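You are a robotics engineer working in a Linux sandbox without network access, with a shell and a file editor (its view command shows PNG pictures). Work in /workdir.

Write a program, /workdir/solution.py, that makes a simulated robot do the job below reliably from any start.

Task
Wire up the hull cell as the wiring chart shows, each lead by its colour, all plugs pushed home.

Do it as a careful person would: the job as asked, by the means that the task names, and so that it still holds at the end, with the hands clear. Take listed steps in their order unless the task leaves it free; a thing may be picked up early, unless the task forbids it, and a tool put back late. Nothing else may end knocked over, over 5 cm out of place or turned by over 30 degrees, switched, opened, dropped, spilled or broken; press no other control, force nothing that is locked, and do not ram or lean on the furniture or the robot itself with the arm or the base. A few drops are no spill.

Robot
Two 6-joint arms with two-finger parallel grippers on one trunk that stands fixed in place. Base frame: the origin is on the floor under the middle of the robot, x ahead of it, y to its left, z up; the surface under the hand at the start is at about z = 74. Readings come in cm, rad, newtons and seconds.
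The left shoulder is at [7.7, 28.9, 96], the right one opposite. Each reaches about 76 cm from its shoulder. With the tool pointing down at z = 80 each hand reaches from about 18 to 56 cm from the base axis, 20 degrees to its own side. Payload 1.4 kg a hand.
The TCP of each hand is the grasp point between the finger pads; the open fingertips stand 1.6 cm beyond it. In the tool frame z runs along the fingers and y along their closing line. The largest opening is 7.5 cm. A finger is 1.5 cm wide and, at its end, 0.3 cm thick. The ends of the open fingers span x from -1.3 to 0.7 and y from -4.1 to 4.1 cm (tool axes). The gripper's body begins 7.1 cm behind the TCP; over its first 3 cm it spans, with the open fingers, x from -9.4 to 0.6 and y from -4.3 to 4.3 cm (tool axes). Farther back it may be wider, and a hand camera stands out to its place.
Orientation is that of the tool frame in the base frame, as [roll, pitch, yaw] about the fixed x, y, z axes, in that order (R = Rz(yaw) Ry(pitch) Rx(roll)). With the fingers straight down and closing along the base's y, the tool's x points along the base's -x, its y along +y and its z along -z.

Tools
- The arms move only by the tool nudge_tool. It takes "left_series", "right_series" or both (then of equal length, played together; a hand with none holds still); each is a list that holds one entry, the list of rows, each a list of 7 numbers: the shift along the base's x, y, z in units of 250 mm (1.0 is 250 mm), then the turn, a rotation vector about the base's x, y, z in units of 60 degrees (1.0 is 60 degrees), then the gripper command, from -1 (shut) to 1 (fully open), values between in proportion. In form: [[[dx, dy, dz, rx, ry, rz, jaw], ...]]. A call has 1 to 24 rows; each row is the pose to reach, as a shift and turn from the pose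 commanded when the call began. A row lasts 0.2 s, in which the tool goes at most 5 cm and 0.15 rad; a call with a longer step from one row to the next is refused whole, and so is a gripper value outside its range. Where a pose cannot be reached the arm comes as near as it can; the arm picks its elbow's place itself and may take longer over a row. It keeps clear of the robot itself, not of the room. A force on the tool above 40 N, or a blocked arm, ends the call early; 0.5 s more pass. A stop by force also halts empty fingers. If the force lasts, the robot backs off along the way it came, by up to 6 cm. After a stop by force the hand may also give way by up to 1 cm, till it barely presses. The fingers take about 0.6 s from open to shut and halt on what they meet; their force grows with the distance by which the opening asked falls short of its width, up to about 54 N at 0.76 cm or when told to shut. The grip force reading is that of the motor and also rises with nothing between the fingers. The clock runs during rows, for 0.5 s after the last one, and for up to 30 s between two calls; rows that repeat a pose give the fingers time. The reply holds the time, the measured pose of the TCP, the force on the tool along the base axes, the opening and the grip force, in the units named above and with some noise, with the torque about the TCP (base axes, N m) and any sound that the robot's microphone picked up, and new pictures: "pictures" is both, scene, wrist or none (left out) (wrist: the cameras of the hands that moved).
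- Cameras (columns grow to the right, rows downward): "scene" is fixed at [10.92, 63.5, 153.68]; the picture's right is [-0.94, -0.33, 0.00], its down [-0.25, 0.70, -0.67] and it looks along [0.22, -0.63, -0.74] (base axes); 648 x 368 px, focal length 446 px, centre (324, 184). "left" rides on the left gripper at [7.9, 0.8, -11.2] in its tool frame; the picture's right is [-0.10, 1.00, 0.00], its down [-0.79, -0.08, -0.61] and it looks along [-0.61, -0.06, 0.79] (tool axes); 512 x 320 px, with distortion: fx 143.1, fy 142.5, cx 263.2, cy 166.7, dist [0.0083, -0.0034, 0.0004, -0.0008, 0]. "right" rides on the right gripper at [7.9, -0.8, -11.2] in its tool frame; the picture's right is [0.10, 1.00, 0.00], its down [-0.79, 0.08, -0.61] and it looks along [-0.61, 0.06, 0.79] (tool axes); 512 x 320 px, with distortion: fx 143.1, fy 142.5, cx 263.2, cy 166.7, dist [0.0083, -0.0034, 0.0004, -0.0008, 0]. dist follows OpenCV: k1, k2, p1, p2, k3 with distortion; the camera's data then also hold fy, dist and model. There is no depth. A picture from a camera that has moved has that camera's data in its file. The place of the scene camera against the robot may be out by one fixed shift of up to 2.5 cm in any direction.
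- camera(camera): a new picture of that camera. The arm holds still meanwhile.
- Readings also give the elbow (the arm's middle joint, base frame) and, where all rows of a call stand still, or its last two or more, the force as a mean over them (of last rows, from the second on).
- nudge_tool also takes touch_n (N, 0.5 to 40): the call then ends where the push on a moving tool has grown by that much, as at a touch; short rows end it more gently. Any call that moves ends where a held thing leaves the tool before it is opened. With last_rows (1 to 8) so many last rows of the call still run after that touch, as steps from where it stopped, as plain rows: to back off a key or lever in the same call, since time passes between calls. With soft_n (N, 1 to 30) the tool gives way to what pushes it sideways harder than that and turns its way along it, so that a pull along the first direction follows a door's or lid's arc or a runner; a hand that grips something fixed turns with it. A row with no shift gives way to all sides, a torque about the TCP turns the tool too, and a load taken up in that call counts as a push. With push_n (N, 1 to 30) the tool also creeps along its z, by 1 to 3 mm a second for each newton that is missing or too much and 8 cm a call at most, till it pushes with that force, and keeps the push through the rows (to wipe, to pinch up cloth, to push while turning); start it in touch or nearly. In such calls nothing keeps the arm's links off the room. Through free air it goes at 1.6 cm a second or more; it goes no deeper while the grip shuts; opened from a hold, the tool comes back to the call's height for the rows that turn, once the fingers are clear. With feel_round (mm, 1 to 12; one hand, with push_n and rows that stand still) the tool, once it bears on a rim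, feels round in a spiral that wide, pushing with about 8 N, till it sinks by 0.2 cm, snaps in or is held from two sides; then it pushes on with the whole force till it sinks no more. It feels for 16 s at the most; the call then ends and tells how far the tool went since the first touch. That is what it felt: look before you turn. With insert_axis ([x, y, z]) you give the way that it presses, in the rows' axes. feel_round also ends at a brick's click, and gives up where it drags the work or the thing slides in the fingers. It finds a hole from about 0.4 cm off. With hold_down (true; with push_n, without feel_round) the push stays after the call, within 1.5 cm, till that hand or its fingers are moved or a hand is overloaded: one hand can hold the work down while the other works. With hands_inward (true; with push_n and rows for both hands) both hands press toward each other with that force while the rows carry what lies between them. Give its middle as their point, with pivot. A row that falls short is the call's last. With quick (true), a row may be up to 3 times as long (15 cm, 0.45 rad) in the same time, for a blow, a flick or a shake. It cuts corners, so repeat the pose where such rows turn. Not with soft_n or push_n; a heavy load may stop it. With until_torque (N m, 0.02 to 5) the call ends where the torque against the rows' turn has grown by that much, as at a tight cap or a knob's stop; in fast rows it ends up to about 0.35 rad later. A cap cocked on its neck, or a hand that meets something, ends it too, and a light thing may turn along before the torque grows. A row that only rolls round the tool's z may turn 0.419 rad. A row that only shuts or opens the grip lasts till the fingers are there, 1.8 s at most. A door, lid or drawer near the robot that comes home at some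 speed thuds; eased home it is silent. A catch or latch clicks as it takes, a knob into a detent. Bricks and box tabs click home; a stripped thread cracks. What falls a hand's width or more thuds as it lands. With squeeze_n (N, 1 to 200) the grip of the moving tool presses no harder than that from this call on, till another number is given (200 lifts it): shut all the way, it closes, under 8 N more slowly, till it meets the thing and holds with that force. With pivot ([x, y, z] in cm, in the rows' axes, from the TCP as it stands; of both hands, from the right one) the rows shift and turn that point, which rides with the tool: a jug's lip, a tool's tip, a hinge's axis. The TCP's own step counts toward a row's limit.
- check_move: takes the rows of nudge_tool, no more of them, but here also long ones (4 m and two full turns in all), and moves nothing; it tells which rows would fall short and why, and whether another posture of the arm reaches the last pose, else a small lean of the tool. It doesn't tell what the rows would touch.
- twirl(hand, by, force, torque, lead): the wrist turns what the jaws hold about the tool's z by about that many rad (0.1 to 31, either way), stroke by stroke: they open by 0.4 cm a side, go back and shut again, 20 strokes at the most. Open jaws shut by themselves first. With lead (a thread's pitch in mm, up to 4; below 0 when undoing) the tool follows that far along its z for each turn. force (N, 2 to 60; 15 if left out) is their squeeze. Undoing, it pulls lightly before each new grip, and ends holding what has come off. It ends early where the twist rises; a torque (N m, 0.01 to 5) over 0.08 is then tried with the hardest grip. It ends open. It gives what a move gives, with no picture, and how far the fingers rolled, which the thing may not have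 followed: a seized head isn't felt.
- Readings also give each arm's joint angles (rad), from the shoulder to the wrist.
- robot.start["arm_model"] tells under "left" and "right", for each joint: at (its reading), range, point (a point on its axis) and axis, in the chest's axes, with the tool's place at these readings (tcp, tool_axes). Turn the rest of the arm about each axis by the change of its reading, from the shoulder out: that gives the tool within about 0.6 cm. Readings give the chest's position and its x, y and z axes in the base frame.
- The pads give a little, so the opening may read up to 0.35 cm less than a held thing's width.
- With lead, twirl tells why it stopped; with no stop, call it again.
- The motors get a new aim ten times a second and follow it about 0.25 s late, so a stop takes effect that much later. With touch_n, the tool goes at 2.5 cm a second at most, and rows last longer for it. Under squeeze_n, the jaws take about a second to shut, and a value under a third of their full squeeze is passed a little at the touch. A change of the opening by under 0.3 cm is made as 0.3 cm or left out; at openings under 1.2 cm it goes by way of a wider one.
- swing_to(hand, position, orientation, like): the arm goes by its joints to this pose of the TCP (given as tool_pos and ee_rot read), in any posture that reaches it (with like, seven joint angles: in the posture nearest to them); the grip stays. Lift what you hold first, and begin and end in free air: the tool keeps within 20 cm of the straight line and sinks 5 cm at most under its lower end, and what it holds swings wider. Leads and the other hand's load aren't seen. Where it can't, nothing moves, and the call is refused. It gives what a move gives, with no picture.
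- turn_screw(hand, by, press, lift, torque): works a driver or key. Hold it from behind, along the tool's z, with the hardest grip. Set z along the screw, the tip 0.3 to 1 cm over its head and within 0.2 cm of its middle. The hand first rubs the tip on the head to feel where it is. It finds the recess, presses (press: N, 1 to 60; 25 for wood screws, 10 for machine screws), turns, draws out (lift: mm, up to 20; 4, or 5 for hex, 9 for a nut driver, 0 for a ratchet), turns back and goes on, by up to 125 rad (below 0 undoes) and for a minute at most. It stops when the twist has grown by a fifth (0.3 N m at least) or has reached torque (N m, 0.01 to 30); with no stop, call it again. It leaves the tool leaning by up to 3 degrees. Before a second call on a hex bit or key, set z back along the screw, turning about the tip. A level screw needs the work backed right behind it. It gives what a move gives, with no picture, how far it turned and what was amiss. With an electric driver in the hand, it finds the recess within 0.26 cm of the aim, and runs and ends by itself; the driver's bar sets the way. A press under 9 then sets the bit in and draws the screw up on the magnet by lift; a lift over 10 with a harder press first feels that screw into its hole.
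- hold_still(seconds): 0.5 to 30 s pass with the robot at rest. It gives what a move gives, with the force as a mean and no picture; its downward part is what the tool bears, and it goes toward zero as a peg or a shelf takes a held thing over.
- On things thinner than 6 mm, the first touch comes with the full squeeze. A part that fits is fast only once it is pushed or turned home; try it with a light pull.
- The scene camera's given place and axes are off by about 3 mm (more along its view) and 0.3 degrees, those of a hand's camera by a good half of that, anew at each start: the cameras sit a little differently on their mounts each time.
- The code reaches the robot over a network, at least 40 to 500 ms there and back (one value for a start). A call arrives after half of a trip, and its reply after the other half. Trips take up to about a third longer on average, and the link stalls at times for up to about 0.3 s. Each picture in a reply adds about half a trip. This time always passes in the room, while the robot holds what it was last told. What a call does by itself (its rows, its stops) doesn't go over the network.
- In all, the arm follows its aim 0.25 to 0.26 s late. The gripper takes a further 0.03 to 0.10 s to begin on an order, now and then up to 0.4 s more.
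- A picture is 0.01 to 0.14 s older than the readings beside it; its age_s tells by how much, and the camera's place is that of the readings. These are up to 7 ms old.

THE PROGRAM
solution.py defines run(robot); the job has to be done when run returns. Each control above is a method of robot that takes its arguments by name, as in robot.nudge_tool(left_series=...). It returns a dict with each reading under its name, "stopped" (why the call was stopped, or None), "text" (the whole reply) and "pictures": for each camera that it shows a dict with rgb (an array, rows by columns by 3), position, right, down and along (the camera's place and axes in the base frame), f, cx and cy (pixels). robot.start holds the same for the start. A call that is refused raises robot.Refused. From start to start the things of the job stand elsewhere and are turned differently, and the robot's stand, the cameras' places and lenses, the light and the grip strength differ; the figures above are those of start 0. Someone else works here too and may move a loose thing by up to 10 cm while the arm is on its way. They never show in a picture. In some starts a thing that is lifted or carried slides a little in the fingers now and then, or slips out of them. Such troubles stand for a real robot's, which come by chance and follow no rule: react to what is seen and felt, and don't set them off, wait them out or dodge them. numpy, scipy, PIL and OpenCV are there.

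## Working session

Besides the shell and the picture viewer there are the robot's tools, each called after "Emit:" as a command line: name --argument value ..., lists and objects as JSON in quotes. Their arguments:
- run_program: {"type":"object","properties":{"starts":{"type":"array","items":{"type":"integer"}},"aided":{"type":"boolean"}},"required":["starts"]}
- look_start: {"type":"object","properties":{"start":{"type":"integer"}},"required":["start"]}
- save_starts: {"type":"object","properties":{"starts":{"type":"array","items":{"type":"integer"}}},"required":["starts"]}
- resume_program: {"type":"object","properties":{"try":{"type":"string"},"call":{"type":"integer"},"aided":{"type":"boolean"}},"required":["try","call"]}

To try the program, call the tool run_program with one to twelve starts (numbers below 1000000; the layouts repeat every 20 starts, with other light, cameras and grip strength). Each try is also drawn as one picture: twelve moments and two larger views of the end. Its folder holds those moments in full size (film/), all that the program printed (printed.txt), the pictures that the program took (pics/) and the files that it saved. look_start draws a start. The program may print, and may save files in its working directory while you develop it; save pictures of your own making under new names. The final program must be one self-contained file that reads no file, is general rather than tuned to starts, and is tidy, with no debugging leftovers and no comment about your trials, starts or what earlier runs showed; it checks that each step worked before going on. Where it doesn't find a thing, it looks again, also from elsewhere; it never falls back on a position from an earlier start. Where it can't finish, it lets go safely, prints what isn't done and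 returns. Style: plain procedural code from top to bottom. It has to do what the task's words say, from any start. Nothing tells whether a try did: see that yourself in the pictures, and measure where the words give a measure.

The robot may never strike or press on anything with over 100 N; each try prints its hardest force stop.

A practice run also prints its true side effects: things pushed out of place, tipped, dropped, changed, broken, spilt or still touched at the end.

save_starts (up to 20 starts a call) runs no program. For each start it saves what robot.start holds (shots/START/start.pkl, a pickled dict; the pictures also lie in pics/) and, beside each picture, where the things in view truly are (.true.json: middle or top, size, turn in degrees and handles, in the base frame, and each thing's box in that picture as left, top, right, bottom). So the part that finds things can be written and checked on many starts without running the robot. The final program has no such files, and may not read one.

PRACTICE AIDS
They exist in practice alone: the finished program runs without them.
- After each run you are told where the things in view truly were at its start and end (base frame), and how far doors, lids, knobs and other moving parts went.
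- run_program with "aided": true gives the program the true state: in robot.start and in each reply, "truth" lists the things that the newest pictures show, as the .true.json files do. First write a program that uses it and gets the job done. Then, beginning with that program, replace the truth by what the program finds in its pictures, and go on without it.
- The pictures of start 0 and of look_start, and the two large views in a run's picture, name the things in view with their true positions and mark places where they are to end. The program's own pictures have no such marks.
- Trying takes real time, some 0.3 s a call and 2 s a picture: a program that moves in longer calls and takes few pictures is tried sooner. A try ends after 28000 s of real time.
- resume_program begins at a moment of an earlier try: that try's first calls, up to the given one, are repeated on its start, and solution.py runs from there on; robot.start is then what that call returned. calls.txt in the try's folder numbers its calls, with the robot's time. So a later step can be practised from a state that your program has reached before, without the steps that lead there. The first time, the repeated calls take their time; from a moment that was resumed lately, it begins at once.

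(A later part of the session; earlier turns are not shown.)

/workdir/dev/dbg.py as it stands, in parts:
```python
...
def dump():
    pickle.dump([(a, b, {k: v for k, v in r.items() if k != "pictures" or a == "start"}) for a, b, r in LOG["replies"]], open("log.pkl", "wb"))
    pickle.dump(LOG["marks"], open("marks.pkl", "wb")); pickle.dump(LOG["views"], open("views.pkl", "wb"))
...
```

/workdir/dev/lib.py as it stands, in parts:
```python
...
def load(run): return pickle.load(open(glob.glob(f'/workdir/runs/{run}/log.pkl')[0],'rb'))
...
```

```bash
cd /workdir; cat parts/h_plan.py
```

```text
# ---------------------------------------------------------------- choosing what to do next

def new_grip(skew, tilt, lean, firm=False, back=False, high=0.0):
    """A way to take a plug. The closing fingers take out the skew; only a firm grip serves for plugging in."""
    return {"skew": skew * DEG, "tilt": tilt * DEG, "lean": lean * DEG, "firm": firm, "back": back, "high": high,
            "opening": 3.0 + abs(skew) / 25, "bite": BITE if firm else 0.0,
            "cost": (skew / 25) ** 2 + abs(lean) / 10 + (0 if firm else abs(tilt) / 40 + high)}


def firm_grips():
    return [new_grip(skew, 46, lean, True) for skew in (0, 12, -12, 25, -25) for lean in (0, 15, -15)]


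def shifting_grips():
    return [new_grip(skew, tilt, lean, False, back, high)
            for skew in (0, 20, -20, 40, -40) for tilt in (0, 20, -15, -30, 40) for lean in (0, 15, -15, 30, -30)
            for back in (False, True) for high in ((0, 0.55) if lean == 0 else (0,))]


def grasp_pose(plug, grip):
    """The tool's pose with the fingertips astride the plug, and the plug's pose in the tool once they shut."""
    spot, yaw = carry(plug, (-grip["bite"], 0, 0)), heading(plug) + grip["skew"]
    facing = yaw + np.pi * grip["back"]
    tool = hand_pose((0, 0, 0), facing, grip["tilt"], grip["lean"])
    tool = shifted(tool, spot - carry(tool, (-0.3, 0, 1.0)))
    lowest = carry(tool, np.vstack(finger_shape(2 * HALF)))[:, 2].min()
    leaning = turn((0, 0, facing)) @ turn((grip["lean"], 0, 0))
    tool = shifted(tool, leaning[:, 2] * (spot[2] - HALF + grip["high"] - lowest) / leaning[2, 2])
    taken = pose(spot, leaning @ turn((0, 0, yaw - facing)) @ turn((0, -np.arcsin(plug[2, 0]), 0)))
    return tool, inverse(tool) @ taken @ pose((grip["bite"], 0, 0))


def usual_grip():
    """The pose in the tool of a plug that was taken firmly as it lay flat."""
    return grasp_pose(flat_pose(0, 0, TABLE + HALF, 0), firm_grips()[0])[1]


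def lifted(tool, height, ahead=0.0):
    """The tool's pose moved up and forward within the plane between the fingers."""
    onward = np.cross(tool[:3, 1], (0, 0, 1))
    onward /= np.linalg.norm(onward)
    return shifted(tool, ahead * onward + height * np.cross(onward, tool[:3, 1]))


def can_stand(job, hand, tools, gap, margin=0.7):
    """Whether the hand can take all these poses with ease and without touching anything."""
    boxes, joints = obstacles(job, hand)[:-1], None
    if any(clearance(tool, hand_points(gap), boxes) < margin for tool in tools):
        return False
    for tool in tools:
        joints = joints_for(job, hand, tool, joints, 0.06)
        if joints is None or joints[2] < 0.35 or deck_gap(job, hand, joints) < 1:
            return False
    return True


def hover_pose(job, hand, plug, grip):
    """A pose from which the camera looks closely and steeply down on the plug; or None."""
    for share in (0.3, 0.65, 1):
        tool = lifted(grasp_pose(plug, dict(grip, tilt=share * grip["tilt"]))[0], 8, 2)
        if can_stand(job, hand, [tool], grip["opening"]):
            return tool
    return None


def other_things(plug, points):
    """How much there is of anything but the plug's own lead at each point, from 0 to 1; nan where it is hidden."""
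    view = plug["view"]
    pixels = pixels_of(view, points)
    tones = [sample(view["tone"][colour], pixels, np.nan) for colour in CHART if colour != plug["colour"]]
    return np.where(outside(view["covers"], pixels) > 1, np.max(tones, axis=0), np.nan)


def clutter(job, plug, grip):
    """How much of other things lies where the fingertips come down: up to 1 for cords, more for another plug."""
    x, y, _ = carry(plug["pose"], (-grip["bite"], 0, 0))
    frame = flat_pose(x, y, TABLE + 0.4, heading(plug["pose"]) + grip["skew"])
    finger = grip["opening"] / 2
    zone = np.array(list(itertools.product(np.linspace(-1.5, 1.0, 8), np.linspace(0.9, finger + 0.4, 6), [0])))
    worst = max(np.nan_to_num(other_things(plug, carry(frame, zone * (1, side, 1)))).mean() for side in (1, -1))
    swept = (frame, (-2.2, -finger - 0.9, -1), (1.7, finger + 0.9, 1))
    axis = np.linspace((-BODY - SLEEVE, 0, 0), (BODY + PIN, 0, 0), 10)
    near = sum(box_distance(carry(other["pose"], axis), swept).min() < 0
               for other in foreign_plugs(job, plug["colour"]))
    return min(3 * worst, 1) * (0.3 if grip["high"] else 1) + 0.6 * near


def likeness(grip, other):
    """How much alike two grips are, from 0 to 1."""
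    steps = {"skew": 25 * DEG, "lean": 15 * DEG, "tilt": 60 * DEG, "high": 0.55}
    return max(1 - sum(abs(grip[key] - other[key]) / step for key, step in steps.items()), 0)


def misses_at(job, plug):
    return [miss for miss in job["misses"] if is_same(miss["plug"], plug)]


def choose_grip(job, hand, plug, grips, margin=0.7):
    """The cheapest of the grips that the hand can manage, as a step; or None."""
    misses = [miss for miss in misses_at(job, plug) if miss["hand"] == hand and not miss["socket"]]
    kinds = {(grip["skew"], grip["high"]): grip for grip in grips}
    mess = {kind: clutter(job, plug, grip) if "view" in plug else 0 for kind, grip in kinds.items()}
    costs = [grip["cost"] + (9 if grip["firm"] else 5) * mess[grip["skew"], grip["high"]]
             + sum(1 + 2 * likeness(miss["grip"], grip) for miss in misses if miss["grip"]["firm"] == grip["firm"])
             for grip in grips]
    for k in np.argsort(costs, kind="stable"):
        tool = grasp_pose(plug["pose"], grips[k])[0]
        if can_stand(job, hand, [tool, lifted(tool, 5)], grips[k]["opening"], margin):
            hover = hover_pose(job, hand, plug["pose"], grips[k])
            if hover is not None:
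                return {"cost": costs[k], "hand": hand, "plug": plug, "grip": grips[k], "hover": hover, "socket": None}
    return None


def socket_cost(job, hand, socket):
    """How awkward it is for the hand to push a plug into the socket; None if it can't."""
    neighbours = [box for device, box in zip(DEVICES, device_boxes(job)) if device != SOCKETS[socket][0]]
    joints = None
    for place in ((-6.5, 0, 3), (-2.1, 0, -2), (1, 0, 0)):
        tool = seated_pose(job, socket) @ pose(place) @ inverse(usual_grip())
        joints = joints_for(job, hand, tool, joints, 0.1)
        if joints is None or joints[2] < 0.7 or clearance(tool, hand_points(2 * HALF), neighbours) < -1.5:
            return None
    misses = sum((miss["hand"], miss["socket"]) == (hand, socket) for miss in job["misses"])
    return 3 * max(1.3 - joints[2], 0) + 1.5 * misses


def socket_costs(job, colour):
    costs = {(hand, socket): socket_cost(job, hand, socket) for hand in HANDS for socket in free_sockets(job, colour)}
    return {key: cost for key, cost in costs.items() if cost is not None}


def crowding(job, plug, socket):
    """How near to the loops of the finished leads the lead's other plug will come to lie."""
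    others = [other for other in loose_plugs(job, plug["colour"]) if other is not plug]
    span = [seated_pose(job, taken)[1, 3] for taken in job["plugged"]]
    if not others or not span:
        return 0
    y, reach = seated_pose(job, socket)[1, 3], LEAD_LENGTH[plug["colour"]] - 6
    end = np.clip(others[0]["pose"][1, 3], y - reach, y + reach)
    return np.clip(8 - max(end - max(span), min(span) - end), 0, 12) / 5


def shove_risk(job, plug, spot, share):
    """How far the stiff cord may push the lead's other plug out of bounds when this one is carried to spot.

    That plug goes forward by up to the given share of what the two come nearer.
    """
    colour = plug["colour"]
    if anchor_of(job, colour) is not None:
        return 0
    behind = plug["pose"] @ flat_pose(-LEAD_LENGTH[colour], 0, 0, np.pi)
    others = [other["pose"] for other in loose_plugs(job, colour) if not is_same(other, plug)]
    other = min(others, key=lambda other: distance_between(other, behind), default=behind)
    push = share * max(distance_between(plug["pose"], other) - np.linalg.norm((spot - other[:3, 3])[:2]), 0)
    x, y, _ = carry(other, (push, 0, 0))
    return np.clip(max(max(job["edges"][0], 17) + 3 - x, job["edges"][1] + 3 - y, y - job["span"][1] - 6), 0, push)


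def plugging_steps(job, plug, sockets, margin=0.7):
    """For each hand the best way to take the plug straight to a socket; sockets holds what each costs."""
    steps, natural = [], free_sockets(job, plug["colour"])[0 if plug["pose"][1, 0] > 0 else -1]
    for hand in HANDS:
        costs = [(cost + 2.5 * (socket != natural), socket) for (by, socket), cost in sockets.items() if by == hand]
        step = choose_grip(job, hand, plug, firm_grips(), margin) if costs else None
        if step:
            steps.append(dict(step, socket=min(costs)[1], cost=step["cost"] + min(costs)[0], grip_cost=step["cost"]))
    return steps


def steps_for(job, plug, sockets):
    """The ways to plug it in or, where it can't be gripped well as it lies, to shift it first.

    A step without a hand stands for drawing it out by its cord.
    """
    steps = plugging_steps(job, plug, sockets)
    best = min(steps, key=lambda step: step["grip_cost"], default={"cost": 0, "grip_cost": np.inf})
    lead = job["leads"][plug["colour"]]
    price = 2.5 + lead["shifts"]
    if best["grip_cost"] > price:
        price += max(best["cost"] - best["grip_cost"], 0)
        shifts = [choose_grip(job, hand, plug, shifting_grips()) for hand in HANDS]
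        steps += [dict(step, cost=step["cost"] + price) for step in shifts if step]
        if lead["tugs"] < 6:
            steps.append({"cost": price + 2.9 + 1.5 * lead["tugs"], "hand": None, "plug": plug, "socket": None})
    return [dict(step, sockets=sockets) for step in steps]


def clearing_steps(job, step):
    """The ways to shift a plug that would lie under the step's socket or be buried by the lead's loop."""
    colour, steps = step["plug"]["colour"], []
    for plug in job["loose"] if step["socket"] else []:
        buried = plug["colour"] != colour and loop_gap(job, colour, plug["pose"]) < 4.5
        tries = len(misses_at(job, plug)) + job["leads"][plug["colour"]]["shifts"]
        if plug is not step["plug"] and (buried or is_under(job, plug["pose"], step["socket"])) and tries < 4:
            steps += steps_for(job, plug, {})
    return steps


def loop_gap(job, colour, frame):
    """How far a plug lies from where the lead's loop will rest on the table once it is plugged in."""
    angles = np.linspace(0, np.pi, 21)[:, None]
    bulge = (-7 - 12 * np.sin(angles)) * (1, 0, 0)
    left, right = (carry(socket_pose(job["state"], socket), bulge) for socket in CHART[colour])
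    return np.linalg.norm((left + (right - left) * (1 - np.cos(angles)) / 2 - frame[:3, 3])[:, :2], axis=1).min()


def is_under(job, frame, socket):
    ahead, side, _ = carry(inverse(socket_pose(job["state"], socket)), frame[:3, 3])
    return ahead > -9 and abs(side) < 5


def anchor_of(job, colour):
    """Where the cord leaves the lead's other plug if that is plugged in, or None."""
    taken = [socket for socket in CHART[colour] if socket in job["plugged"]]
    return carry(seated_pose(job, taken[0]), (-BODY - SLEEVE - 2, 0, 0)) if taken else None


def tether(job, colour):
    """The spot where the lead is held fast, or None, and how far its loose plug can go from there."""
    anchor, lead = anchor_of(job, colour), job["leads"][colour]
    if lead["caught"] is None:
        return anchor, LEAD_LENGTH[colour]
    if anchor is None:
        return lead["caught"], lead["long_end"] + 1
    return lead["caught"], LEAD_LENGTH[colour] + 4 - np.linalg.norm(lead["caught"] - anchor)


def place_cost(job, plug, frame):
    """How poor a spot frame is for the plug: far off, crowded, or where a loop will come to lie."""
    colour, move = plug["colour"], frame[:3, 3] - plug["pose"][:3, 3]
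    anchor, length = tether(job, colour)
    if anchor is not None:
        now, then = (np.linalg.norm(carry(place, (-6, 0, 0)) - anchor) for place in (plug["pose"], frame))
        if then > max(length - 9, now):
            return np.inf
    if np.linalg.norm(move) < 4 or any(is_under(job, frame, socket) for socket in SOCKETS):
        return np.inf
    patch = np.stack(np.meshgrid(np.linspace(-4, 4, 11), np.linspace(-5, 5, 21), -0.4), -1).reshape(-1, 3)
    things = np.nan_to_num(other_things(plug, carry(frame, patch)), nan=0.025)
    cost = 42 * np.average(things, weights=np.exp(-0.5 * (patch ** 2).sum(1) / 2.6 ** 2))
    cost += 4 * shove_risk(job, plug, frame[:3, 3], 1)
    if anchor is not None:    # a slack cord bends and pushes the plug about
        cost += max(length - 11 - np.linalg.norm(frame[:3, 3] - anchor), 0) / 5
    cord = np.linspace(carry(frame, (2, 0, 0)), carry(plug["pose"], (-18, 0, 0)), 12)
    cost += sum(max(5 - np.linalg.norm(cord - other["pose"][:3, 3], axis=1).min(), 0)
                for other in job["loose"] if other is not plug)
    earlier = job["order"][:job["order"].index(colour)]
    for other in CHART:
        if other in earlier or (other != colour and anchor_of(job, other) is not None):
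            cost += np.clip(8 - loop_gap(job, other, frame), 0, 8) / 1.5
    return cost + (np.linalg.norm(move) + max(-move @ plug["pose"][:3, 0], 0) + 2 * max(move[0], 0)) / 10


def sprung_back(job, plug, frame):
    """The pose that a cord which is fast at its other end gives the plug when that is let go at frame."""
    anchor = tether(job, plug["colour"])[0]
    pulls = [] if anchor is None else [np.arctan2(*(frame[:3, 3] - anchor)[1::-1]), heading(plug["pose"])]
    return frame @ flat_pose(0, 0, 0, 0.3 * sum(wrapped(pull - heading(frame)) for pull in pulls))


def place_for(job, step):
    """The tool's pose for laying the plug on a clear spot, if possible one where it can be gripped firmly."""
    hand, plug, grip = step["hand"], step["plug"], step["grip"]
    sockets, places, best = socket_costs(job, plug["colour"]), [], (np.inf, None)
    (near, right), (low, high) = job["edges"], job["span"]
    ys = np.arange(max(right + 6, low - 7), min(high, max(33, plug["pose"][1, 3])), 3)
    for x, y in itertools.product(np.arange(max(near + 5, 24), 49, 3), ys):
        for swing in (0, 30, -30, 60, -60, 90, -90) if abs(y - plug["pose"][1, 3]) < 27 else ():
            frame = flat_pose(x, y, TABLE + HALF, heading(plug["pose"]) + swing * DEG)
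            places.append((place_cost(job, plug, frame) + abs(swing) / 90, frame))
    for cost, frame in sorted(places, key=lambda place: place[0])[:400]:
        tool = grasp_pose(frame @ flat_pose(0, 0, 0, -grip["skew"]), grip)[0]
        if cost < best[0] and can_stand(job, hand, [tool, lifted(tool, 7)], grip["opening"], 1.5):
            steps = plugging_steps(job, {"colour": plug["colour"], "pose": sprung_back(job, plug, frame)}, sockets, 2.5)
            cost += min([0.5 * step["grip_cost"] for step in steps], default=3 + abs(frame[0, 3] - 33) / 5)
            best = min(best, (cost, tool), key=lambda entry: entry[0])
    if best[1] is None:
        raise Trouble("there is no place for the plug")
    return best[1]


def leads_in_order(job):
    """The unfinished leads. One that is begun comes first; one that keeps failing has to wait, and is given up."""
    misses = {colour: [miss for miss in job["misses"] if miss["plug"]["colour"] == colour] for colour in CHART}
    setbacks = {colour: job["leads"][colour]["shifts"] + sum(4 if miss["socket"] else 1 for miss in misses[colour])
                for colour in CHART}
    colours = [colour for colour in job["order"] if free_sockets(job, colour) and setbacks[colour] < 26]
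    return sorted(colours, key=lambda colour: (len(misses[colour]) // 5, len(free_sockets(job, colour))))


def is_cornered(job, plug):
    """Whether the plug lies so near a device, the deck or the edge that moving its cord might take it out of reach."""
    spot = plug["pose"][:3, 3]
    room = min(spot[0] - max(job["edges"][0] - 1, 15), *(box_distance(spot, box) for box in device_boxes(job)))
    return len(misses_at(job, plug)) < 3 and room < 6


def best_step(job, plug, sockets):
    """The best thing to do with a plug, counting what becomes of the lead's other plug; as a list of one or none.

    Of a lead that is caught under a device, the short end has to wait.
    """
    caught = job["leads"][plug["colour"]]["caught"]
    is_short = caught is not None and np.linalg.norm(plug["pose"][:3, 3] - caught) < 16
    steps = [] if is_short and anchor_of(job, plug["colour"]) is None else steps_for(job, plug, sockets)
    for step in steps:
        step["cost"] += 10 * max(0.7 - plug["share"], 0)
        if step["socket"]:
            spot = carry(seated_pose(job, step["socket"]), (-9, 0, 0))
            step["cost"] += crowding(job, plug, step["socket"]) + min(shove_risk(job, plug, spot, 0.6), 4)
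        else:
            step["cost"] += 1
    return sorted(steps, key=lambda step: step["cost"])[:1]


def plan(job):
    """The next step: a plug, a hand, a grip and, unless it is only to be shifted, a socket. None if there is none.

    A lead of which only one plug can be gripped is hoisted by that one, which brings the other into the open.
    """
    for colour in leads_in_order(job):
        sockets = socket_costs(job, colour)
        steps = [step for plug in loose_plugs(job, colour) for step in best_step(job, plug, sockets)]
        handy = [step for step in steps if step["hand"]]
        cornered = [step for step in handy if is_cornered(job, step["plug"])]
        if steps:
            best = min(cornered or handy or steps, key=lambda step: step["cost"])
            best["hoist"] = len(handy) < 2 and anchor_of(job, colour) is None and job["leads"][colour]["caught"] is None
            return min(clearing_steps(job, best), key=lambda step: step["cost"], default=best)
    return None
```

```bash
cd /workdir; cat parts/i_pick.py; sed -n 33,120p parts/g_survey.py
```

```text
# ---------------------------------------------------------------- picking a plug up and putting it down

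def touch_down(job, hand, tool):
    """Lower the fingertips gently from just above till they rest on the table."""
    arm = job["arms"][hand]
    joints = joints_for(job, hand, tool, arm["joints"], 0)
    if joints is None:
        raise Trouble("a pose is out of reach")
    with contextlib.suppress(Trouble):    # a stop means that they are there
        shake(job, hand, joints + arm["droop"], 17, 14)


def hover(job, step):
    hand = step["hand"]
    park(job, OTHER[hand])
    job["arms"][hand]["opening"] = step["grip"]["opening"]
    if distance_between(tool_pose(job, hand), step["hover"]) > 4:
        rise(job, hand)
    travel(job, hand, step["hover"])


def go_to_plug(job, step):
    """See the plug from close by. Returns the step as it is best done then, or None if the plug isn't there."""
    hand, plug = step["hand"], step["plug"]
    hover(job, step)
    forget(job, plug)
    found = [other for other in note_plugs(job, look(job, hand)) if other["colour"] == plug["colour"]]
    if not any(is_same(other, plug) for other in found):
        job["decoys"].append(plug)
    near = min(found, key=lambda other: other["range"], default=None)
    if near is None or near["range"] > CLOSE:
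        return None
    steps = steps_for(job, near, step["sockets"])
    best = min(steps, key=lambda step: step["cost"] + 1.5 * (step["hand"] != hand), default=None)
    if best is None or best["hand"] != hand:
        raise Trouble("this hand can't take the plug well")
    return best


def propped(plug, pitch, roll):
    """The pose of the plug, as it was seen from above, if it rests on the table with this pitch and roll."""
    spot, eye = plug["pose"][:3, 3], plug["view"]["camera"][:3, 3]
    frame = pose(spot, turn((0, 0, heading(plug["pose"]))) @ turn((0, pitch, 0)) @ turn((roll, 0, 0)))
    depth = TABLE - carry(frame, np.vstack(plug_shape()))[:, 2].min()
    return shifted(frame, depth * (eye - spot) / (eye[2] - spot[2]))


def fit_lying(view, plug):
    """The plug as a close view shows it, or None. It mostly lies flat, but a cord may prop it up or twist it."""
    def fit(frame, prior):
        shifts = itertools.product([0], np.arange(-0.9, 0.91, 0.3), np.arange(-0.6, 0.61, 0.3))
        start = best_start(view, plug["colour"], frame, shifts, view["covers"])
        return fit_plug(view, plug["colour"], start, prior, view["covers"])

    flat = fit(plug["pose"], plug["doubt"] + doubt(0.1, 0.3, 0.25, 0.02, 0.02, 0.03))
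    stances = [(-28, 0), (-14, 0), (0, 0), *itertools.product((6, 16), (0, 28, -28))]
    fits = [fit(propped(plug, *np.radians(stance)), doubt(0.3, 0.3, 0.25, 0.15, 0.1, 0.05)) for stance in stances]
    fits = [flat] + [other for other in fits if other and other["share"] > 0.6]
    note("lying", [other and (round(other["edges"] * other["share"]), round(nose_down(other["pose"]) / DEG)) for other in fits])
    return max(fits, key=lambda other: other["edges"] * other["share"] * (1.25 if other is flat else 1) if other else 0)


def see_lying(job, hand, plug):
    """The plug's pose as seen with the fingertips just above it."""
    view = dict(without_shadows(look(job, hand)), hiders=set(CHART) - {plug["colour"], "black"})
    close = fit_lying(view, plug)
    note("close", close and (close["share"], (inverse(plug["pose"]) @ close["pose"])[:3, 3], close["pose"][:3, 3]))
    if close is None or close["share"] < 0.3:
        forget(job, plug)
        raise Trouble("the plug isn't where it was")
    return shifted(close["pose"], (0, 0, max(TABLE + HALF / 2 - close["pose"][2, 3], 0)))    # never deep in the table


def suited_grip(job, hand, lying, grip):
    """The grip, tilted and leant along with a plug that doesn't lie flat, as far as there is room."""
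    dip, twist = nose_down(lying), roll_of(lying) * (-1 if grip["back"] else 1)
    tilts = [grip["tilt"] - dip] * bool(grip["firm"] and dip > 4 * DEG) + [grip["tilt"]]
    leans = [0.5 * twist] * bool(abs(twist) > 20 * DEG) + [grip["lean"]]
    for tilt, lean in itertools.product(tilts, leans):
        suited = dict(grip, tilt=tilt, lean=lean)
        tool = grasp_pose(lying, suited)[0]
        if suited == grip or can_stand(job, hand, [tool, lifted(tool, 3)], grip["opening"]):
            return suited
    return grip


def just_above(tool, grip):
    return lifted(tool, 2.0 + grip["opening"] / 2 * abs(np.sin(grip["lean"])))


def take_hold(job, hand, colour, grip, tail):
    """Note that the hand holds a lead: by its plug, or by the cord with that much of it beyond the fingers."""
    anchor, length = tether(job, colour)
    job["arms"][hand]["held"] = {"colour": colour, "grip": grip, "anchor": anchor, "tail": tail,
                                 "range": length - 4 - tail, "from": tool_pose(job, hand)}
    job["leads"][colour]["looks"], job["views"] = 0, []


def pick(job, step):
    """Take the plug that the hand hovers over, and lift it."""
    hand, plug, grip = step["hand"], step["plug"], step["grip"]
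    arm, tool = job["arms"][hand], grasp_pose(plug["pose"], grip)[0]
    arm["opening"] = grip["opening"]
    travel(job, hand, lifted(tool, 5))
    slide(job, hand, just_above(lifted(tool, 0.2), grip))
    lying = see_lying(job, hand, plug)
    grip = suited_grip(job, hand, lying, grip)
    say("lies", nose_down(lying) / DEG, roll_of(lying) / DEG, lying[2, 3], "SUITED" * (grip != step["grip"]), grip["tilt"] / DEG, grip["lean"] / DEG)
    tool, held = grasp_pose(lying, grip)
    settle(job, hand, just_above(tool, grip), 0.3)
    touch_down(job, hand, lifted(tool, 0.0 if grip["high"] else -0.25))
    error = difference(tool, tool_pose(job, hand))[:3]
    forget(job, plug)
    set_fingers(job, hand, 0, 10)    # gently first, since a hard pinch on two plugs flicks one away
    say("gently", arm["gap"], job["reply"][hand + "_grip_force"])
    widest = 1.46 if grip["firm"] else 1.75 if grip["lean"] else 1.5
    if 1.0 < arm["gap"] < (2.0 if abs(roll_of(lying)) > 20 * DEG else widest + 0.05):
        set_fingers(job, hand, 0)
    say("gripped", error, arm["gap"], job["reply"][hand + "_grip_force"])
    if not 1.0 < arm["gap"] < widest:
        raise Trouble("the fingers didn't shut on the plug alone")
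    take_hold(job, hand, plug["colour"], held @ pose(error @ (tool @ held)[:3, :3] * (1, 0, 0.7)), 0)
    rise(job, hand, 83 if grip["firm"] else 81)
    check_hold(job, hand)
    if step["socket"]:
        check_pitch(arm["held"])


def check_pitch(held):
    """With the plug askew in the fingers, they would meet the panel or the camera would meet the table."""
    dip = nose_down(inverse(usual_grip()) @ held["grip"])
    note("pitch", dip / DEG)
    if not -8 * DEG < dip < 10 * DEG:
        raise Trouble("the plug sits askew in the fingers")


def check_hold(job, hand):
    arm = job["arms"][hand]
    if arm["gap"] < 0.9 and not arm["held"]["tail"]:
        raise Trouble("the plug has slipped out")


def see_held(job, view):
    """Measure how the held plug sits in the fingers. Glare can hide its top, so a big change needs a clear match."""
    held = job["arms"][view["hand"]]["held"]
    frame, fits = view["tool"] @ held["grip"], []
    across = 0.01 if held["colour"] == "black" else 0.06    # black doesn't show against the fingers
    prior = doubt(0.1, across, 0.2, 0.02, 0.015, 0.01)
    for pitch, lift in itertools.product(np.radians([0, 8, -8, 16, -16]), (0, -0.35, 0.35, -0.7)):
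        fit = fit_plug(view, held["colour"], frame @ pose((0, 0, lift), turn((0, pitch, 0))), prior, [])
        if fit:
            change = inverse(frame) @ fit["pose"]
            fits.append((fit["share"] - 1.5 * abs(pitch) - 0.4 * abs(change[2, 3]), change))
    if not fits:
        raise Trouble("the held plug is not to be seen")
    say("held", max(fit[0] for fit in fits), max(fits, key=lambda fit: fit[0])[1][:3, 3])
    held["grip"] = held["grip"] @ max(fits, key=lambda fit: fit[0])[1]
    check_pitch(held)


def put_down(job, hand, tool):
    """Lay what is held on the table with the hand at this pose."""
    arm = job["arms"][hand]
    travel(job, hand, lifted(tool, 5))
    check_hold(job, hand)
    slide(job, hand, lifted(tool, 1.8))
    touch_down(job, hand, lifted(tool, 0.1))
    set_fingers(job, hand, 3.2)
    expect_plug(job, arm["held"]["colour"], tool[:3, 3])
    arm["held"] = None
    slide(job, hand, lifted(tool, 9))
    note_plugs(job, look(job, hand))


def survey(job):
    """Find the devices, and by the sight of their sockets from many postures how the arms truly stand."""
    prior, covariance, sightings = job["state"].copy(), job["covariance"], []
    for hand in HANDS:
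        offsets = []
        for x, y, z, yaw, tilt in ((30, 12, 94, 0, 45), (32, -10, 94, -10, 40), (32, 0, 96, -30, 25),
                                   (34, 16, 94, 25, 35), (35, 14, 85, -25, 45), (35, -6, 85, 0, 45),
                                   (32, -14, 88, -55, 40)):
            view = look_from(job, hand, hand_pose((x, y * SIDE[hand], z), yaw * SIDE[hand] * DEG, tilt * DEG), DEVICES)
            if view:
                sightings.append(view["sighting"])
                offsets.append(finger_offset(view))
        offset = np.median([offset for offset in offsets if offset is not None] or [0])
        job["arms"][hand]["mount"] = shifted(job["arms"][hand]["mount"], (0, -offset, 0))
        note("mount", offset, offsets)
    if len(job["found"]) < len(DEVICES):
        raise Trouble("a device is not to be seen")
    absorb(job, sightings, np.r_[prior[:18], job["state"][18:]], covariance)


def edges_in(job, view):
    """The x and the y at which the light table top gives way to the darker floor, toward the robot and on the right."""
    xs, ys = np.arange(40, 12, -0.5), np.arange(5, -55, -0.5)
    spots = np.stack(np.meshgrid(xs, ys, TABLE, indexing="ij"), -1)[:, :, 0]
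    bright = sample(cv2.morphologyEx(view["bright"], cv2.MORPH_CLOSE, np.ones((13, 13))), pixels_of(view, spots))
    bright, edges = np.ma.array(bright, mask=~in_sight(job, view, spots, 70)), []
    for lines, places in ((bright[:, ys > -20].T, xs), (bright[xs > 25], ys)):
        fall = np.r_[np.ma.median(lines[:, 4:] / (lines[:, :-4] + 0.01), axis=0).filled(1), 0]
        first = np.argmax(fall < 0.72)
        edges.append(places[first + 2 + np.argmin(fall[first:first + 5])])
    return edges


def find_edges(job):
    for y in (-12, -18, -6):
        view = look_from(job, "right", hand_pose((31, y, 90), -80 * DEG))
        if view:
            job["edges"] = edges_in(job, view)
            say("edges", job["edges"])
            note_plugs(job, view)
            return


def is_missing(job, colour):
    return len(free_sockets(job, colour)) > len(loose_plugs(job, colour))


def hand_for(job, y):
    """The hand to look with at y: the one that is at work, if it reaches so far."""
    hand = min(HANDS, key=lambda hand: tool_pose(job, hand)[2, 3])
    return hand if SIDE[hand] * y > -12 else OTHER[hand]


def look_over(job, chance):
    """Look from where most is to be seen of the ground, each spot of which counts by its chance."""
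    view, options = dict(job["view"], gap=7.5), []
    chance = chance * np.where(is_on_table(job, GROUND), 1, 0.01)
    for station in itertools.product(range(28, 47, 6), range(-32, 49, 8), (0, 45, -45, 85, -85)):
        tool = hand_pose((*station[:2], 85), station[2] * DEG)
        view.update(tool=tool, camera=tool @ job["arms"][view["hand"]]["mount"])
        gain = chance[in_sight(job, dict(view, covers=hand_covers(view)), GROUND, 30)].sum()
        gain /= 1 + job["stations"][-12:].count(station)
        options += [(gain / (50 + distance_between(tool, tool_pose(job, hand))), station, hand, tool) for hand in HANDS]
    options = (option for option in sorted(options, key=lambda option: -option[0])
               if can_stand(job, option[2], [option[3]], 7.5, 3))
    for _, station, hand, tool in itertools.islice(options, 4):
        job["stations"].append(station)
        view = look_from(job, hand, tool)
        if view:
            note_plugs(job, view)
            return


def search(job, colours):
    """Take one more look for plugs of these colours."""
    leads = [job["leads"][colour] for colour in colours]
    look_over(job, sum(lead["chance"] / lead["chance"].sum() for lead in leads))
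    for lead in leads:
        lead["looks"] += 1
```

```bash
cd /workdir; cat > solution.py <<'EOF'
def run(robot):
    s = robot.start
    print(s.get("text"))
    for k, v in s.items():
        if k not in ("pictures", "arm_model", "text"):
            print(k, v)
    import pickle
    pickle.dump({k: v for k, v in s.items()}, open("state.pkl", "wb"))
    robot.camera(camera="scene")
    robot.camera(camera="left")
EOF
cat dev/dbg.py dev/full.py; python - <<'EOF'
import pickle,glob
s=pickle.load(open(sorted(glob.glob('/workdir/shots/*/start.pkl'))[0],'rb'))
for k,v in s['arm_model']['left'].items(): print(k,v)
EOF
```

```text
# ---------------------------------------------------------------- debugging
import pickle, time, traceback, sys, copy
np.set_printoptions(precision=2, suppress=True, linewidth=220)
LOG = {"f": None, "n": 0, "replies": [], "job": None, "marks": [], "views": [], "limit": 1700}
def fmt(a): return [("%.2f" % x if isinstance(x, (float, np.floating)) else x) for x in a]
def note(*a):
    if LOG["f"] is None: LOG["f"] = open("notes.txt", "w")
    print("[%d]" % LOG["n"], *fmt(a), file=LOG["f"], flush=True)
def say(*a): note("*", *a)
def loud(*a): say(*a); print("[%d]" % LOG["n"], *fmt(a))
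def tell(job, step):
    g = step["grip"]; p = step["plug"]
    say("STEP", p["colour"], p["pose"][:2, 3], round(heading(p["pose"]) / DEG), step["hand"], step["socket"] or "shift", "skew/tilt/lean", [round(g[k] / DEG) for k in ("skew", "tilt", "lean")], "back" * g["back"], "high" * (g["high"] > 0), "clutter", clutter(job, p, g), "HOIST" * bool(step.get("hoist")), "cost", step["cost"], "share", p["share"], "r", round(p["range"]))
def slim(job):
    j = copy.deepcopy({k: v for k, v in job.items() if k not in ("robot", "reply", "loose", "decoys", "misses", "view", "views")})
    for k in ("loose", "decoys"): j[k] = [dict(p, view=p["view"]["n"]) for p in job[k]]
    j["misses"] = [dict(m, plug=dict(m["plug"], view=None)) for m in job["misses"]]
    return j
def mark(job, name):
    LOG["job"] = job
    LOG["marks"].append((LOG["n"], name, slim(job))); note("mark", name, "cpu", round(time.process_time()))
    if name == "step" and job["reply"]["time"] > LOG["limit"] and len(job["plugged"]) < 8: raise TimeUp()
class TimeUp(Exception): pass
def seen(job, view):
    LOG["job"] = job
    view["n"] = LOG["n"]
    LOG["views"].append(dict({k: v for k, v in view.items() if k not in ("tone", "level", "bright", "green")}, job=slim(job), truth=LOG["replies"][-1][2].get("truth")))
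class Spy:
    def __init__(self, robot): self.r = robot; self.start = robot.start; self.Refused = robot.Refused; LOG["replies"].append(("start", {}, dict(robot.start)))
    def __getattr__(self, name):
        def call(**kw):
            r = getattr(self.r, name)(**kw); LOG["n"] += 1
            LOG["replies"].append((name, kw, dict(r)))
            if name == "nudge_tool":
                h = "left" if "left_series" in kw else "right"
                note("   ", h[0], len(kw[h + "_series"][0]), "t", r["time"], r[h + "_tool_pos"], "F", r[h + "_ft_force"], "gap", r[h + "_finger_gap"], r[h + "_grip_force"], r["stopped"] or "", r.get("heard") or "")
            return r
        return call
def dump():
    pickle.dump([(a, b, {k: v for k, v in r.items() if k != "pictures" or a == "start"}) for a, b, r in LOG["replies"]], open("log.pkl", "wb"))
    pickle.dump(LOG["marks"], open("marks.pkl", "wb")); pickle.dump(LOG["views"], open("views.pkl", "wb"))
def revive(job, v):
    w = new_view(job, v["hand"], v["lens"]); w.update({k: v[k] for k in v if k not in ("job",)}); return w
def restore(robot, run, call):
    import glob
    d = glob.glob(f"/workdir/runs/{run}")[0]
    job = [m[2] for m in pickle.load(open(d + "/marks.pkl", "rb")) if m[0] == call][-1]
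    LOG["views"] = [v for v in pickle.load(open(d + "/views.pkl", "rb")) if v["n"] <= call]; V = {v["n"]: v for v in LOG["views"]}
    for p in job["loose"]: p["view"] = without_shadows(revive(job, V[p["view"]]))
    for p in job["decoys"]: p["view"] = {"n": 0}
    job["view"] = revive(job, LOG["views"][-1]); job["robot"] = Spy(robot); LOG["n"] = call; job.setdefault("sounds", []); job.setdefault("wedged", set()); job["views"] = []; job.setdefault("edges", [13, -55]); [l.setdefault(k, d) for l in job["leads"].values() for k, d in (("tugs", 0), ("caught", None), ("drawn", False), ("long_end", 39))]; [a.setdefault("stopped", False) for a in job["arms"].values()]; [a["held"].setdefault("tail", 0) for a in job["arms"].values() if a["held"]]
    if "left_tool_pos" in robot.start: take_in(job, robot.start)
    return job
def brief(job):
    L = open("notes.txt").read().split("\n")
    loud("plugged", len(job["plugged"]), "steps", sum("gripped" in l for l in L), "cpu", round(time.process_time()), [l.split("TROUBLE ")[1][:28] for l in L if "TROUBLE" in l][:8])

_see = see_held
def see_held(job, view):
    held = job["arms"][view["hand"]]["held"]; fr = view["tool"] @ held["grip"]
    T = [t for t in LOG["views"][-1]["truth"] or [] if t["name"] == held["colour"] + " plug" and np.linalg.norm(t["centre"] - fr[:3, 3]) < 3]
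    try: _see(job, view)
    finally: say("HELD", held["colour"], "true", [round(90 - t["tilt"] + np.arccos(-view["tool"][2, 2]) / DEG - 46) for t in T], "est", round(nose_down(inverse(usual_grip()) @ held["grip"]) / DEG), (inverse(usual_grip()) @ held["grip"])[:3, 3])
final_run = run
def run(robot):
    try: final_run(Spy(robot))
    except TimeUp: loud("time is up")
    except Exception: loud(traceback.format_exc()[-600:])
    finally: dump(); brief(LOG["job"])
at [0.55257, 0.29217, 0.0, 1.4371, 1.40551, 1.56102, 0.54768]
range [[-2.58309, 3.01942], [-1.53589, 2.05949], [0.0, 0.0], [0.03491, 3.05433], [-1.53589, 1.53589], [0.03491, 3.10669], [-2.05949, 2.05949]]
point [[6.0, 30.0, -4.09], [7.7, 28.95, 0.0], [7.7, 28.95, 0.0], [14.17, 24.96, 25.28], [35.57, 11.76, 27.34], [38.98, 9.67, 19.97], [35.62, 11.7, 16.41]]
axis [[0.0, 0.0, -1.0], [0.5248, 0.8512, 0.0], [0.0, 0.0, 0.0], [0.5248, 0.8512, 0.0], [0.5248, 0.8512, 0.0], [0.8512, -0.5248, 0.0068], [-0.0007, 0.0119, 0.9999]]
slides [False, False, False, False, False, False, False]
tcp [31.23, 11.56, 3.31]
tool_axes [[-1.0, 0.0048, -0.0007], [0.0048, 0.9999, -0.0119], [0.0007, -0.0119, -0.9999]]
```

Emit:
resume_program --try "060_start130" --call 164

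```text
start 130: the program ran to its end; ended at 371 s after 2 calls; force stops 1, the hardest at 40 N; side effects: none; picture: runs/061_start130/film.png
truly, at the start (base frame, cm): red lead middle [33.7, 8.1, 74.3]; red plug middle [34.7, 35.8, 74.7], turned 37.0 degrees; red plug middle [32.7, -19.5, 74.7], turned 94.0 degrees; yellow lead middle [35.3, 0.1, 74.4]; yellow plug middle [31.5, 19.4, 74.7], turned -115.0 degrees; yellow plug middle [37.0, -19.5, 74.7], turned 43.0 degrees; black lead middle [49.6, 10.4, 74.3]; black plug middle [44.9, 33.6, 74.7], turned 81.0 degrees; black plug middle [54.1, -12.9, 74.7], turned 90.0 degrees; blue lead middle [44.8, -1.1, 74.3]; blue plug middle [45.5, 22.6, 74.7], turned 92.0 degrees; blue plug middle [44.3, -24.7, 74.7], turned 92.0 degrees; hull cell middle [57.6, 1.9, 81.1], turned -80.0 degrees; rectifier middle [61.5, 22.9, 79.1], turned -84.0 degrees; ammeter middle [63.5, -16.0, 80.4], turned -92.0 degrees; green specimen middle [43.5, 46.0, 75.2], turned 58.0 degrees
truly, at the end (base frame, cm): red lead middle [33.7, 8.1, 74.3]; red plug middle [34.7, 35.8, 74.7], turned 68.0 degrees; red plug middle [32.7, -19.5, 74.7], turned 96.0 degrees; yellow lead middle [32.9, 7.9, 74.4]; yellow plug middle [28.1, 27.0, 74.7], turned 77.0 degrees; yellow plug middle [36.0, -11.5, 74.7], turned 91.0 degrees; black lead middle [39.1, 14.9, 76.0]; black plug middle [51.6, 27.3, 78.2], turned -73.0 degrees; black plug middle [49.5, 6.0, 78.2], turned -90.0 degrees; blue lead middle [43.8, -2.0, 74.3]; blue plug middle [45.3, 21.1, 74.7], turned 58.0 degrees; blue plug middle [44.2, -25.4, 74.7], turned 77.0 degrees; ammeter middle [63.5, -16.0, 80.4], turned -92.0 degrees; hull cell middle [57.6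, 1.9, 81.1], turned -80.0 degrees
time: 371.1
left_tool_pos: [40.92, -27.53, 83.05]
left_ee_rot: [3.049, 0.865, 1.588]
left_ft_force: [9.7, -14.9, -1.7]
left_moment: [0.12, 0.06, 0.0]
left_finger_gap: 3.46
left_grip_force: 0.0
left_joint angles: [0.963, 1.321, 0.0, 0.503, 0.504, 1.218, -0.394]
left_elbow: [21.71, 7.31, 102.5]
right_tool_pos: [28.03, -44.42, 100.86]
right_ee_rot: [-3.136, -0.019, -2.763]
right_ft_force: [0.1, 0.2, 0.3]
right_moment: [0.02, -0.01, 0.01]
right_finger_gap: 2.98
right_grip_force: 0.0
right_joint angles: [-0.445, 0.084, 0.0, 1.628, 1.438, 1.588, -0.824]
right_elbow: [9.81, -31.81, 122.31]
left joints allow a turn about the tool's z of: [1.571, -0.175]
chest position: [0.01, 0.0, 96.0]
chest axes: [[1.0, 0.0, 0.0], [0.0, 1.0, 0.0], [0.0, 0.0, 1.0]]
stops so far: 1, the hardest at 40 N
stopped in row 21 (left hand): the force on the tool passed its limit at 40 N (the readings are from after the stop); the commanded pose is now the measured one
stopped stopped in row 21 (left hand): the force on the tool passed its limit at 40 N (the readings are from after the stop); the commanded pose is now the measured one
time 371.1
left_tool_pos [40.92, -27.53, 83.05]
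left_ee_rot [3.049, 0.865, 1.588]
left_ft_force [9.7, -14.9, -1.7]
left_moment [0.12, 0.06, 0.0]
left_finger_gap 3.46
left_grip_force 0.0
left_joint angles [0.963, 1.321, 0.0, 0.503, 0.504, 1.218, -0.394]
left_elbow [21.71, 7.31, 102.5]
right_tool_pos [28.03, -44.42, 100.86]
right_ee_rot [-3.136, -0.019, -2.763]
right_ft_force [0.1, 0.2, 0.3]
right_moment [0.02, -0.01, 0.01]
right_finger_gap 2.98
right_grip_force 0.0
right_joint angles [-0.445, 0.084, 0.0, 1.628, 1.438, 1.588, -0.824]
right_elbow [9.81, -31.81, 122.31]
left joints allow a turn about the tool's z of [1.571, -0.175]
chest position [0.01, 0.0, 96.0]
chest axes [[1.0, 0.0, 0.0], [0.0, 1.0, 0.0], [0.0, 0.0, 1.0]]
stops so far 1, the hardest at 40 N
stopped in row 21 (left hand) the force on the tool passed its limit at 40 N (the readings are from after the stop); the commanded pose is now the measured one
```

View /workdir/runs/061_start130/film.png

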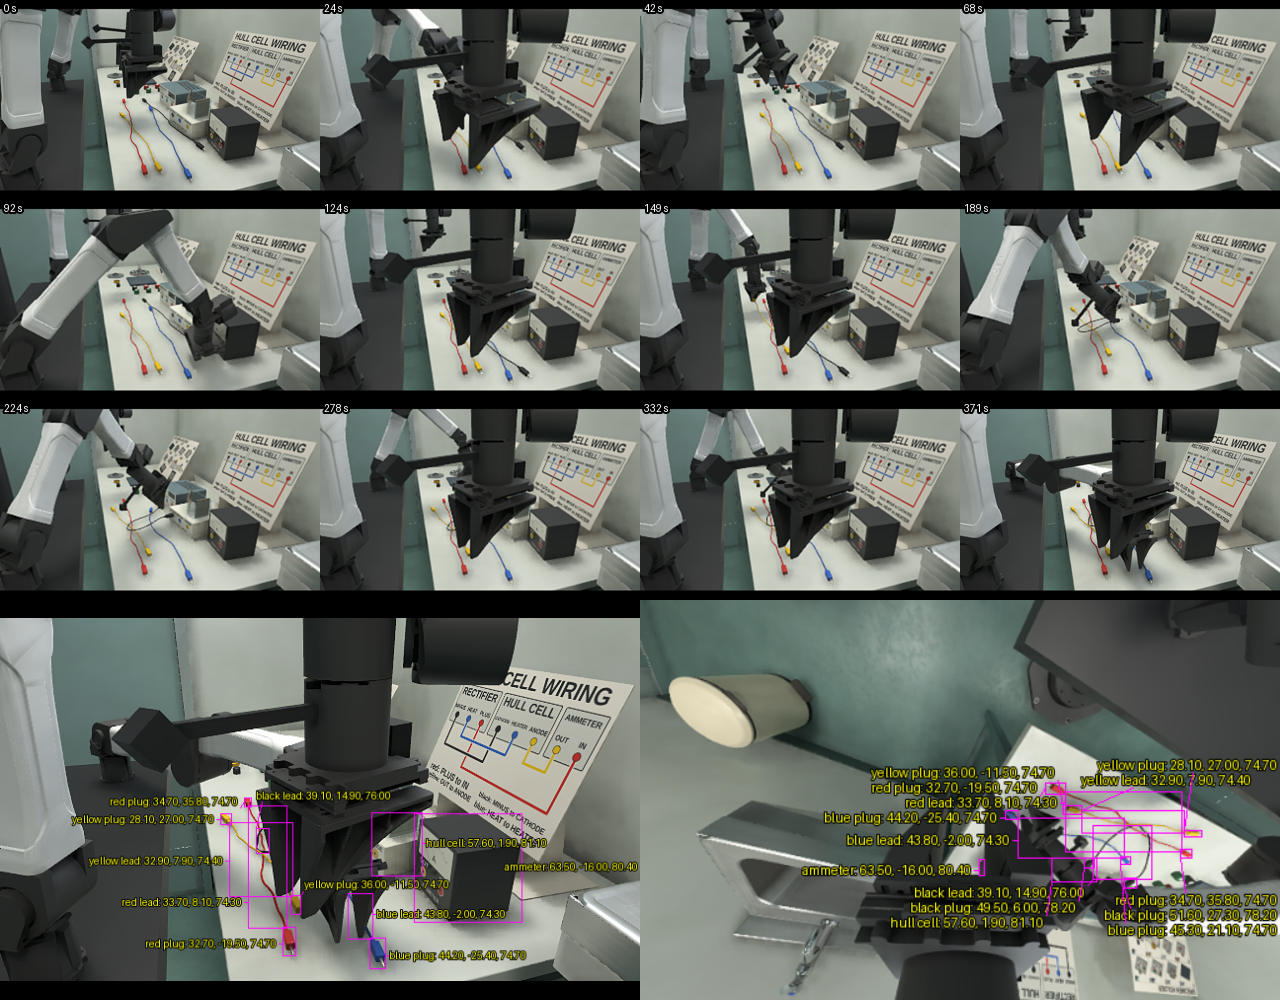

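```bash
cd /workdir; cp sol_060.py solution.py; ls runs/061_start130 runs/061_start130/pics runs/061_start130/film; grep -n "def device_boxes" -A16 parts/*.py
```

```text
runs/061_start130:
calls.txt
film
film.png
pics
printed.txt
solution.py
state.pkl

runs/061_start130/film:
00_0s.png
01_24s.png
02_42s.png
03_68s.png
04_92s.png
05_124s.png
06_149s.png
07_189s.png
08_224s.png
09_278s.png
10_332s.png
11_371s.png

runs/061_start130/pics:
203_scene.json
203_scene.png
204_left.json
204_left.png
parts/e_plugs.py:3:def device_boxes(job):
parts/e_plugs.py-4-    return [(device_pose(job["state"], device), (0, -width / 2, 0), (depth, width / 2, height))
parts/e_plugs.py-5-            for device, (depth, width, height) in DEVICES.items() if device in job["found"]]
parts/e_plugs.py-6-
parts/e_plugs.py-7-
parts/e_plugs.py-8-def free_sockets(job, colour):
parts/e_plugs.py-9-    return [socket for socket in CHART[colour] if socket not in job["plugged"]]
parts/e_plugs.py-10-
parts/e_plugs.py-11-
parts/e_plugs.py-12-def loose_plugs(job, colour):
parts/e_plugs.py-13-    return [plug for plug in job["loose"] if plug["colour"] == colour]
parts/e_plugs.py-14-
parts/e_plugs.py-15-
parts/e_plugs.py-16-def foreign_plugs(job, colour):
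parts/e_plugs.py-17-    return [plug for plug in job["loose"] if plug["colour"] != colour]
parts/e_plugs.py-18-
parts/e_plugs.py-19-
```

```bash
cd /workdir; cat > dev/s4.py <<'EOF'
import glob,pickle,numpy as np
rows=[]
for f in sorted(glob.glob('/workdir/runs/*/log.pkl')):
    run=f.split('/')[-2]
    if int(run[:3])<35: continue
    try: L=pickle.load(open(f,'rb'))
    except Exception as e: continue
    prev={}
    for n,(name,kw,r) in enumerate(L):
        if name=='nudge_tool':
            h='left' if 'left_series' in kw else 'right'
            q=r[h+'_joint angles']
            rows.append((run,n,h,q[3],prev.get(h,q[3]),len(kw[h+'_series'][0]),np.linalg.norm(r[h+'_ft_force']),str(r['stopped'] or ''),r[h+'_tool_pos'],r[h+'_finger_gap'],q[5],q[1]))
        for h in('left','right'):
            if h+'_joint angles' in r: prev[h]=r[h+'_joint angles'][3]
print(len(rows),len({r[0] for r in rows}))
e=np.array([r[3] for r in rows]);F=np.array([r[6] for r in rows]);S=np.array(['force' in r[7] for r in rows])
sh=np.array([r[5] in(13,15,19) for r in rows])
for lo,hi in zip([0,.35,.45,.55,.65,.75,.85,1,1.2],[.35,.45,.55,.65,.75,.85,1,1.2,4]):
    m=(e>=lo)&(e<hi)
    if m.any():print(lo,hi,m.sum(),'shakes',(m&sh).sum(),'F med %.1f max %.1f'%(np.median(F[m]),F[m].max()),'stops',S[m].sum(),'runs',len({r[0] for r,k in zip(rows,m) if k}))
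for r in rows:
    if 'force' in r[7]: print(r[0],r[1],r[2],'elbow',r[3],'from',r[4],'rows',r[5],'F %.0f'%r[6],r[7][11:18],r[7].split(' at ')[1][:5],r[8],r[9])
EOF
python dev/s4.py | head -90
```

```text
21261 72
0.35 0.45 11 shakes 1 F med 5.6 max 8.6 stops 0 runs 9
0.45 0.55 32 shakes 6 F med 9.3 max 17.3 stops 0 runs 23
0.55 0.65 68 shakes 6 F med 7.9 max 19.4 stops 0 runs 37
0.65 0.75 66 shakes 9 F med 8.5 max 19.0 stops 0 runs 32
0.75 0.85 150 shakes 25 F med 7.5 max 18.8 stops 0 runs 50
0.85 1 317 shakes 62 F med 6.4 max 24.2 stops 0 runs 56
1 1.2 759 shakes 145 F med 4.8 max 23.6 stops 0 runs 70
1.2 4 19858 shakes 3453 F med 3.4 max 36.8 stops 5 runs 72
042_start22 194 right elbow 1.531 from 1.552 rows 3 F 3 row 3 ( 40 N  [24.52, 27.24, 80.61] 0.14
042_start23 61 right elbow 1.901 from 1.707 rows 10 F 3 row 7 ( 40 N  [41.62, -0.74, 84.36] 1.3
042_start37 206 right elbow 2.475 from 2.477 rows 3 F 2 row 3 ( 45 N  [35.66, -1.44, 79.72] 1.3
043_start32 216 left elbow 1.738 from 1.756 rows 8 F 1 row 3 ( 40 N  [47.73, 0.84, 79.39] 1.29
050_start219 373 right elbow 2.573 from 2.583 rows 3 F 3 row 1 ( 46 N  [24.9, -21.6, 76.93] 1.12
```

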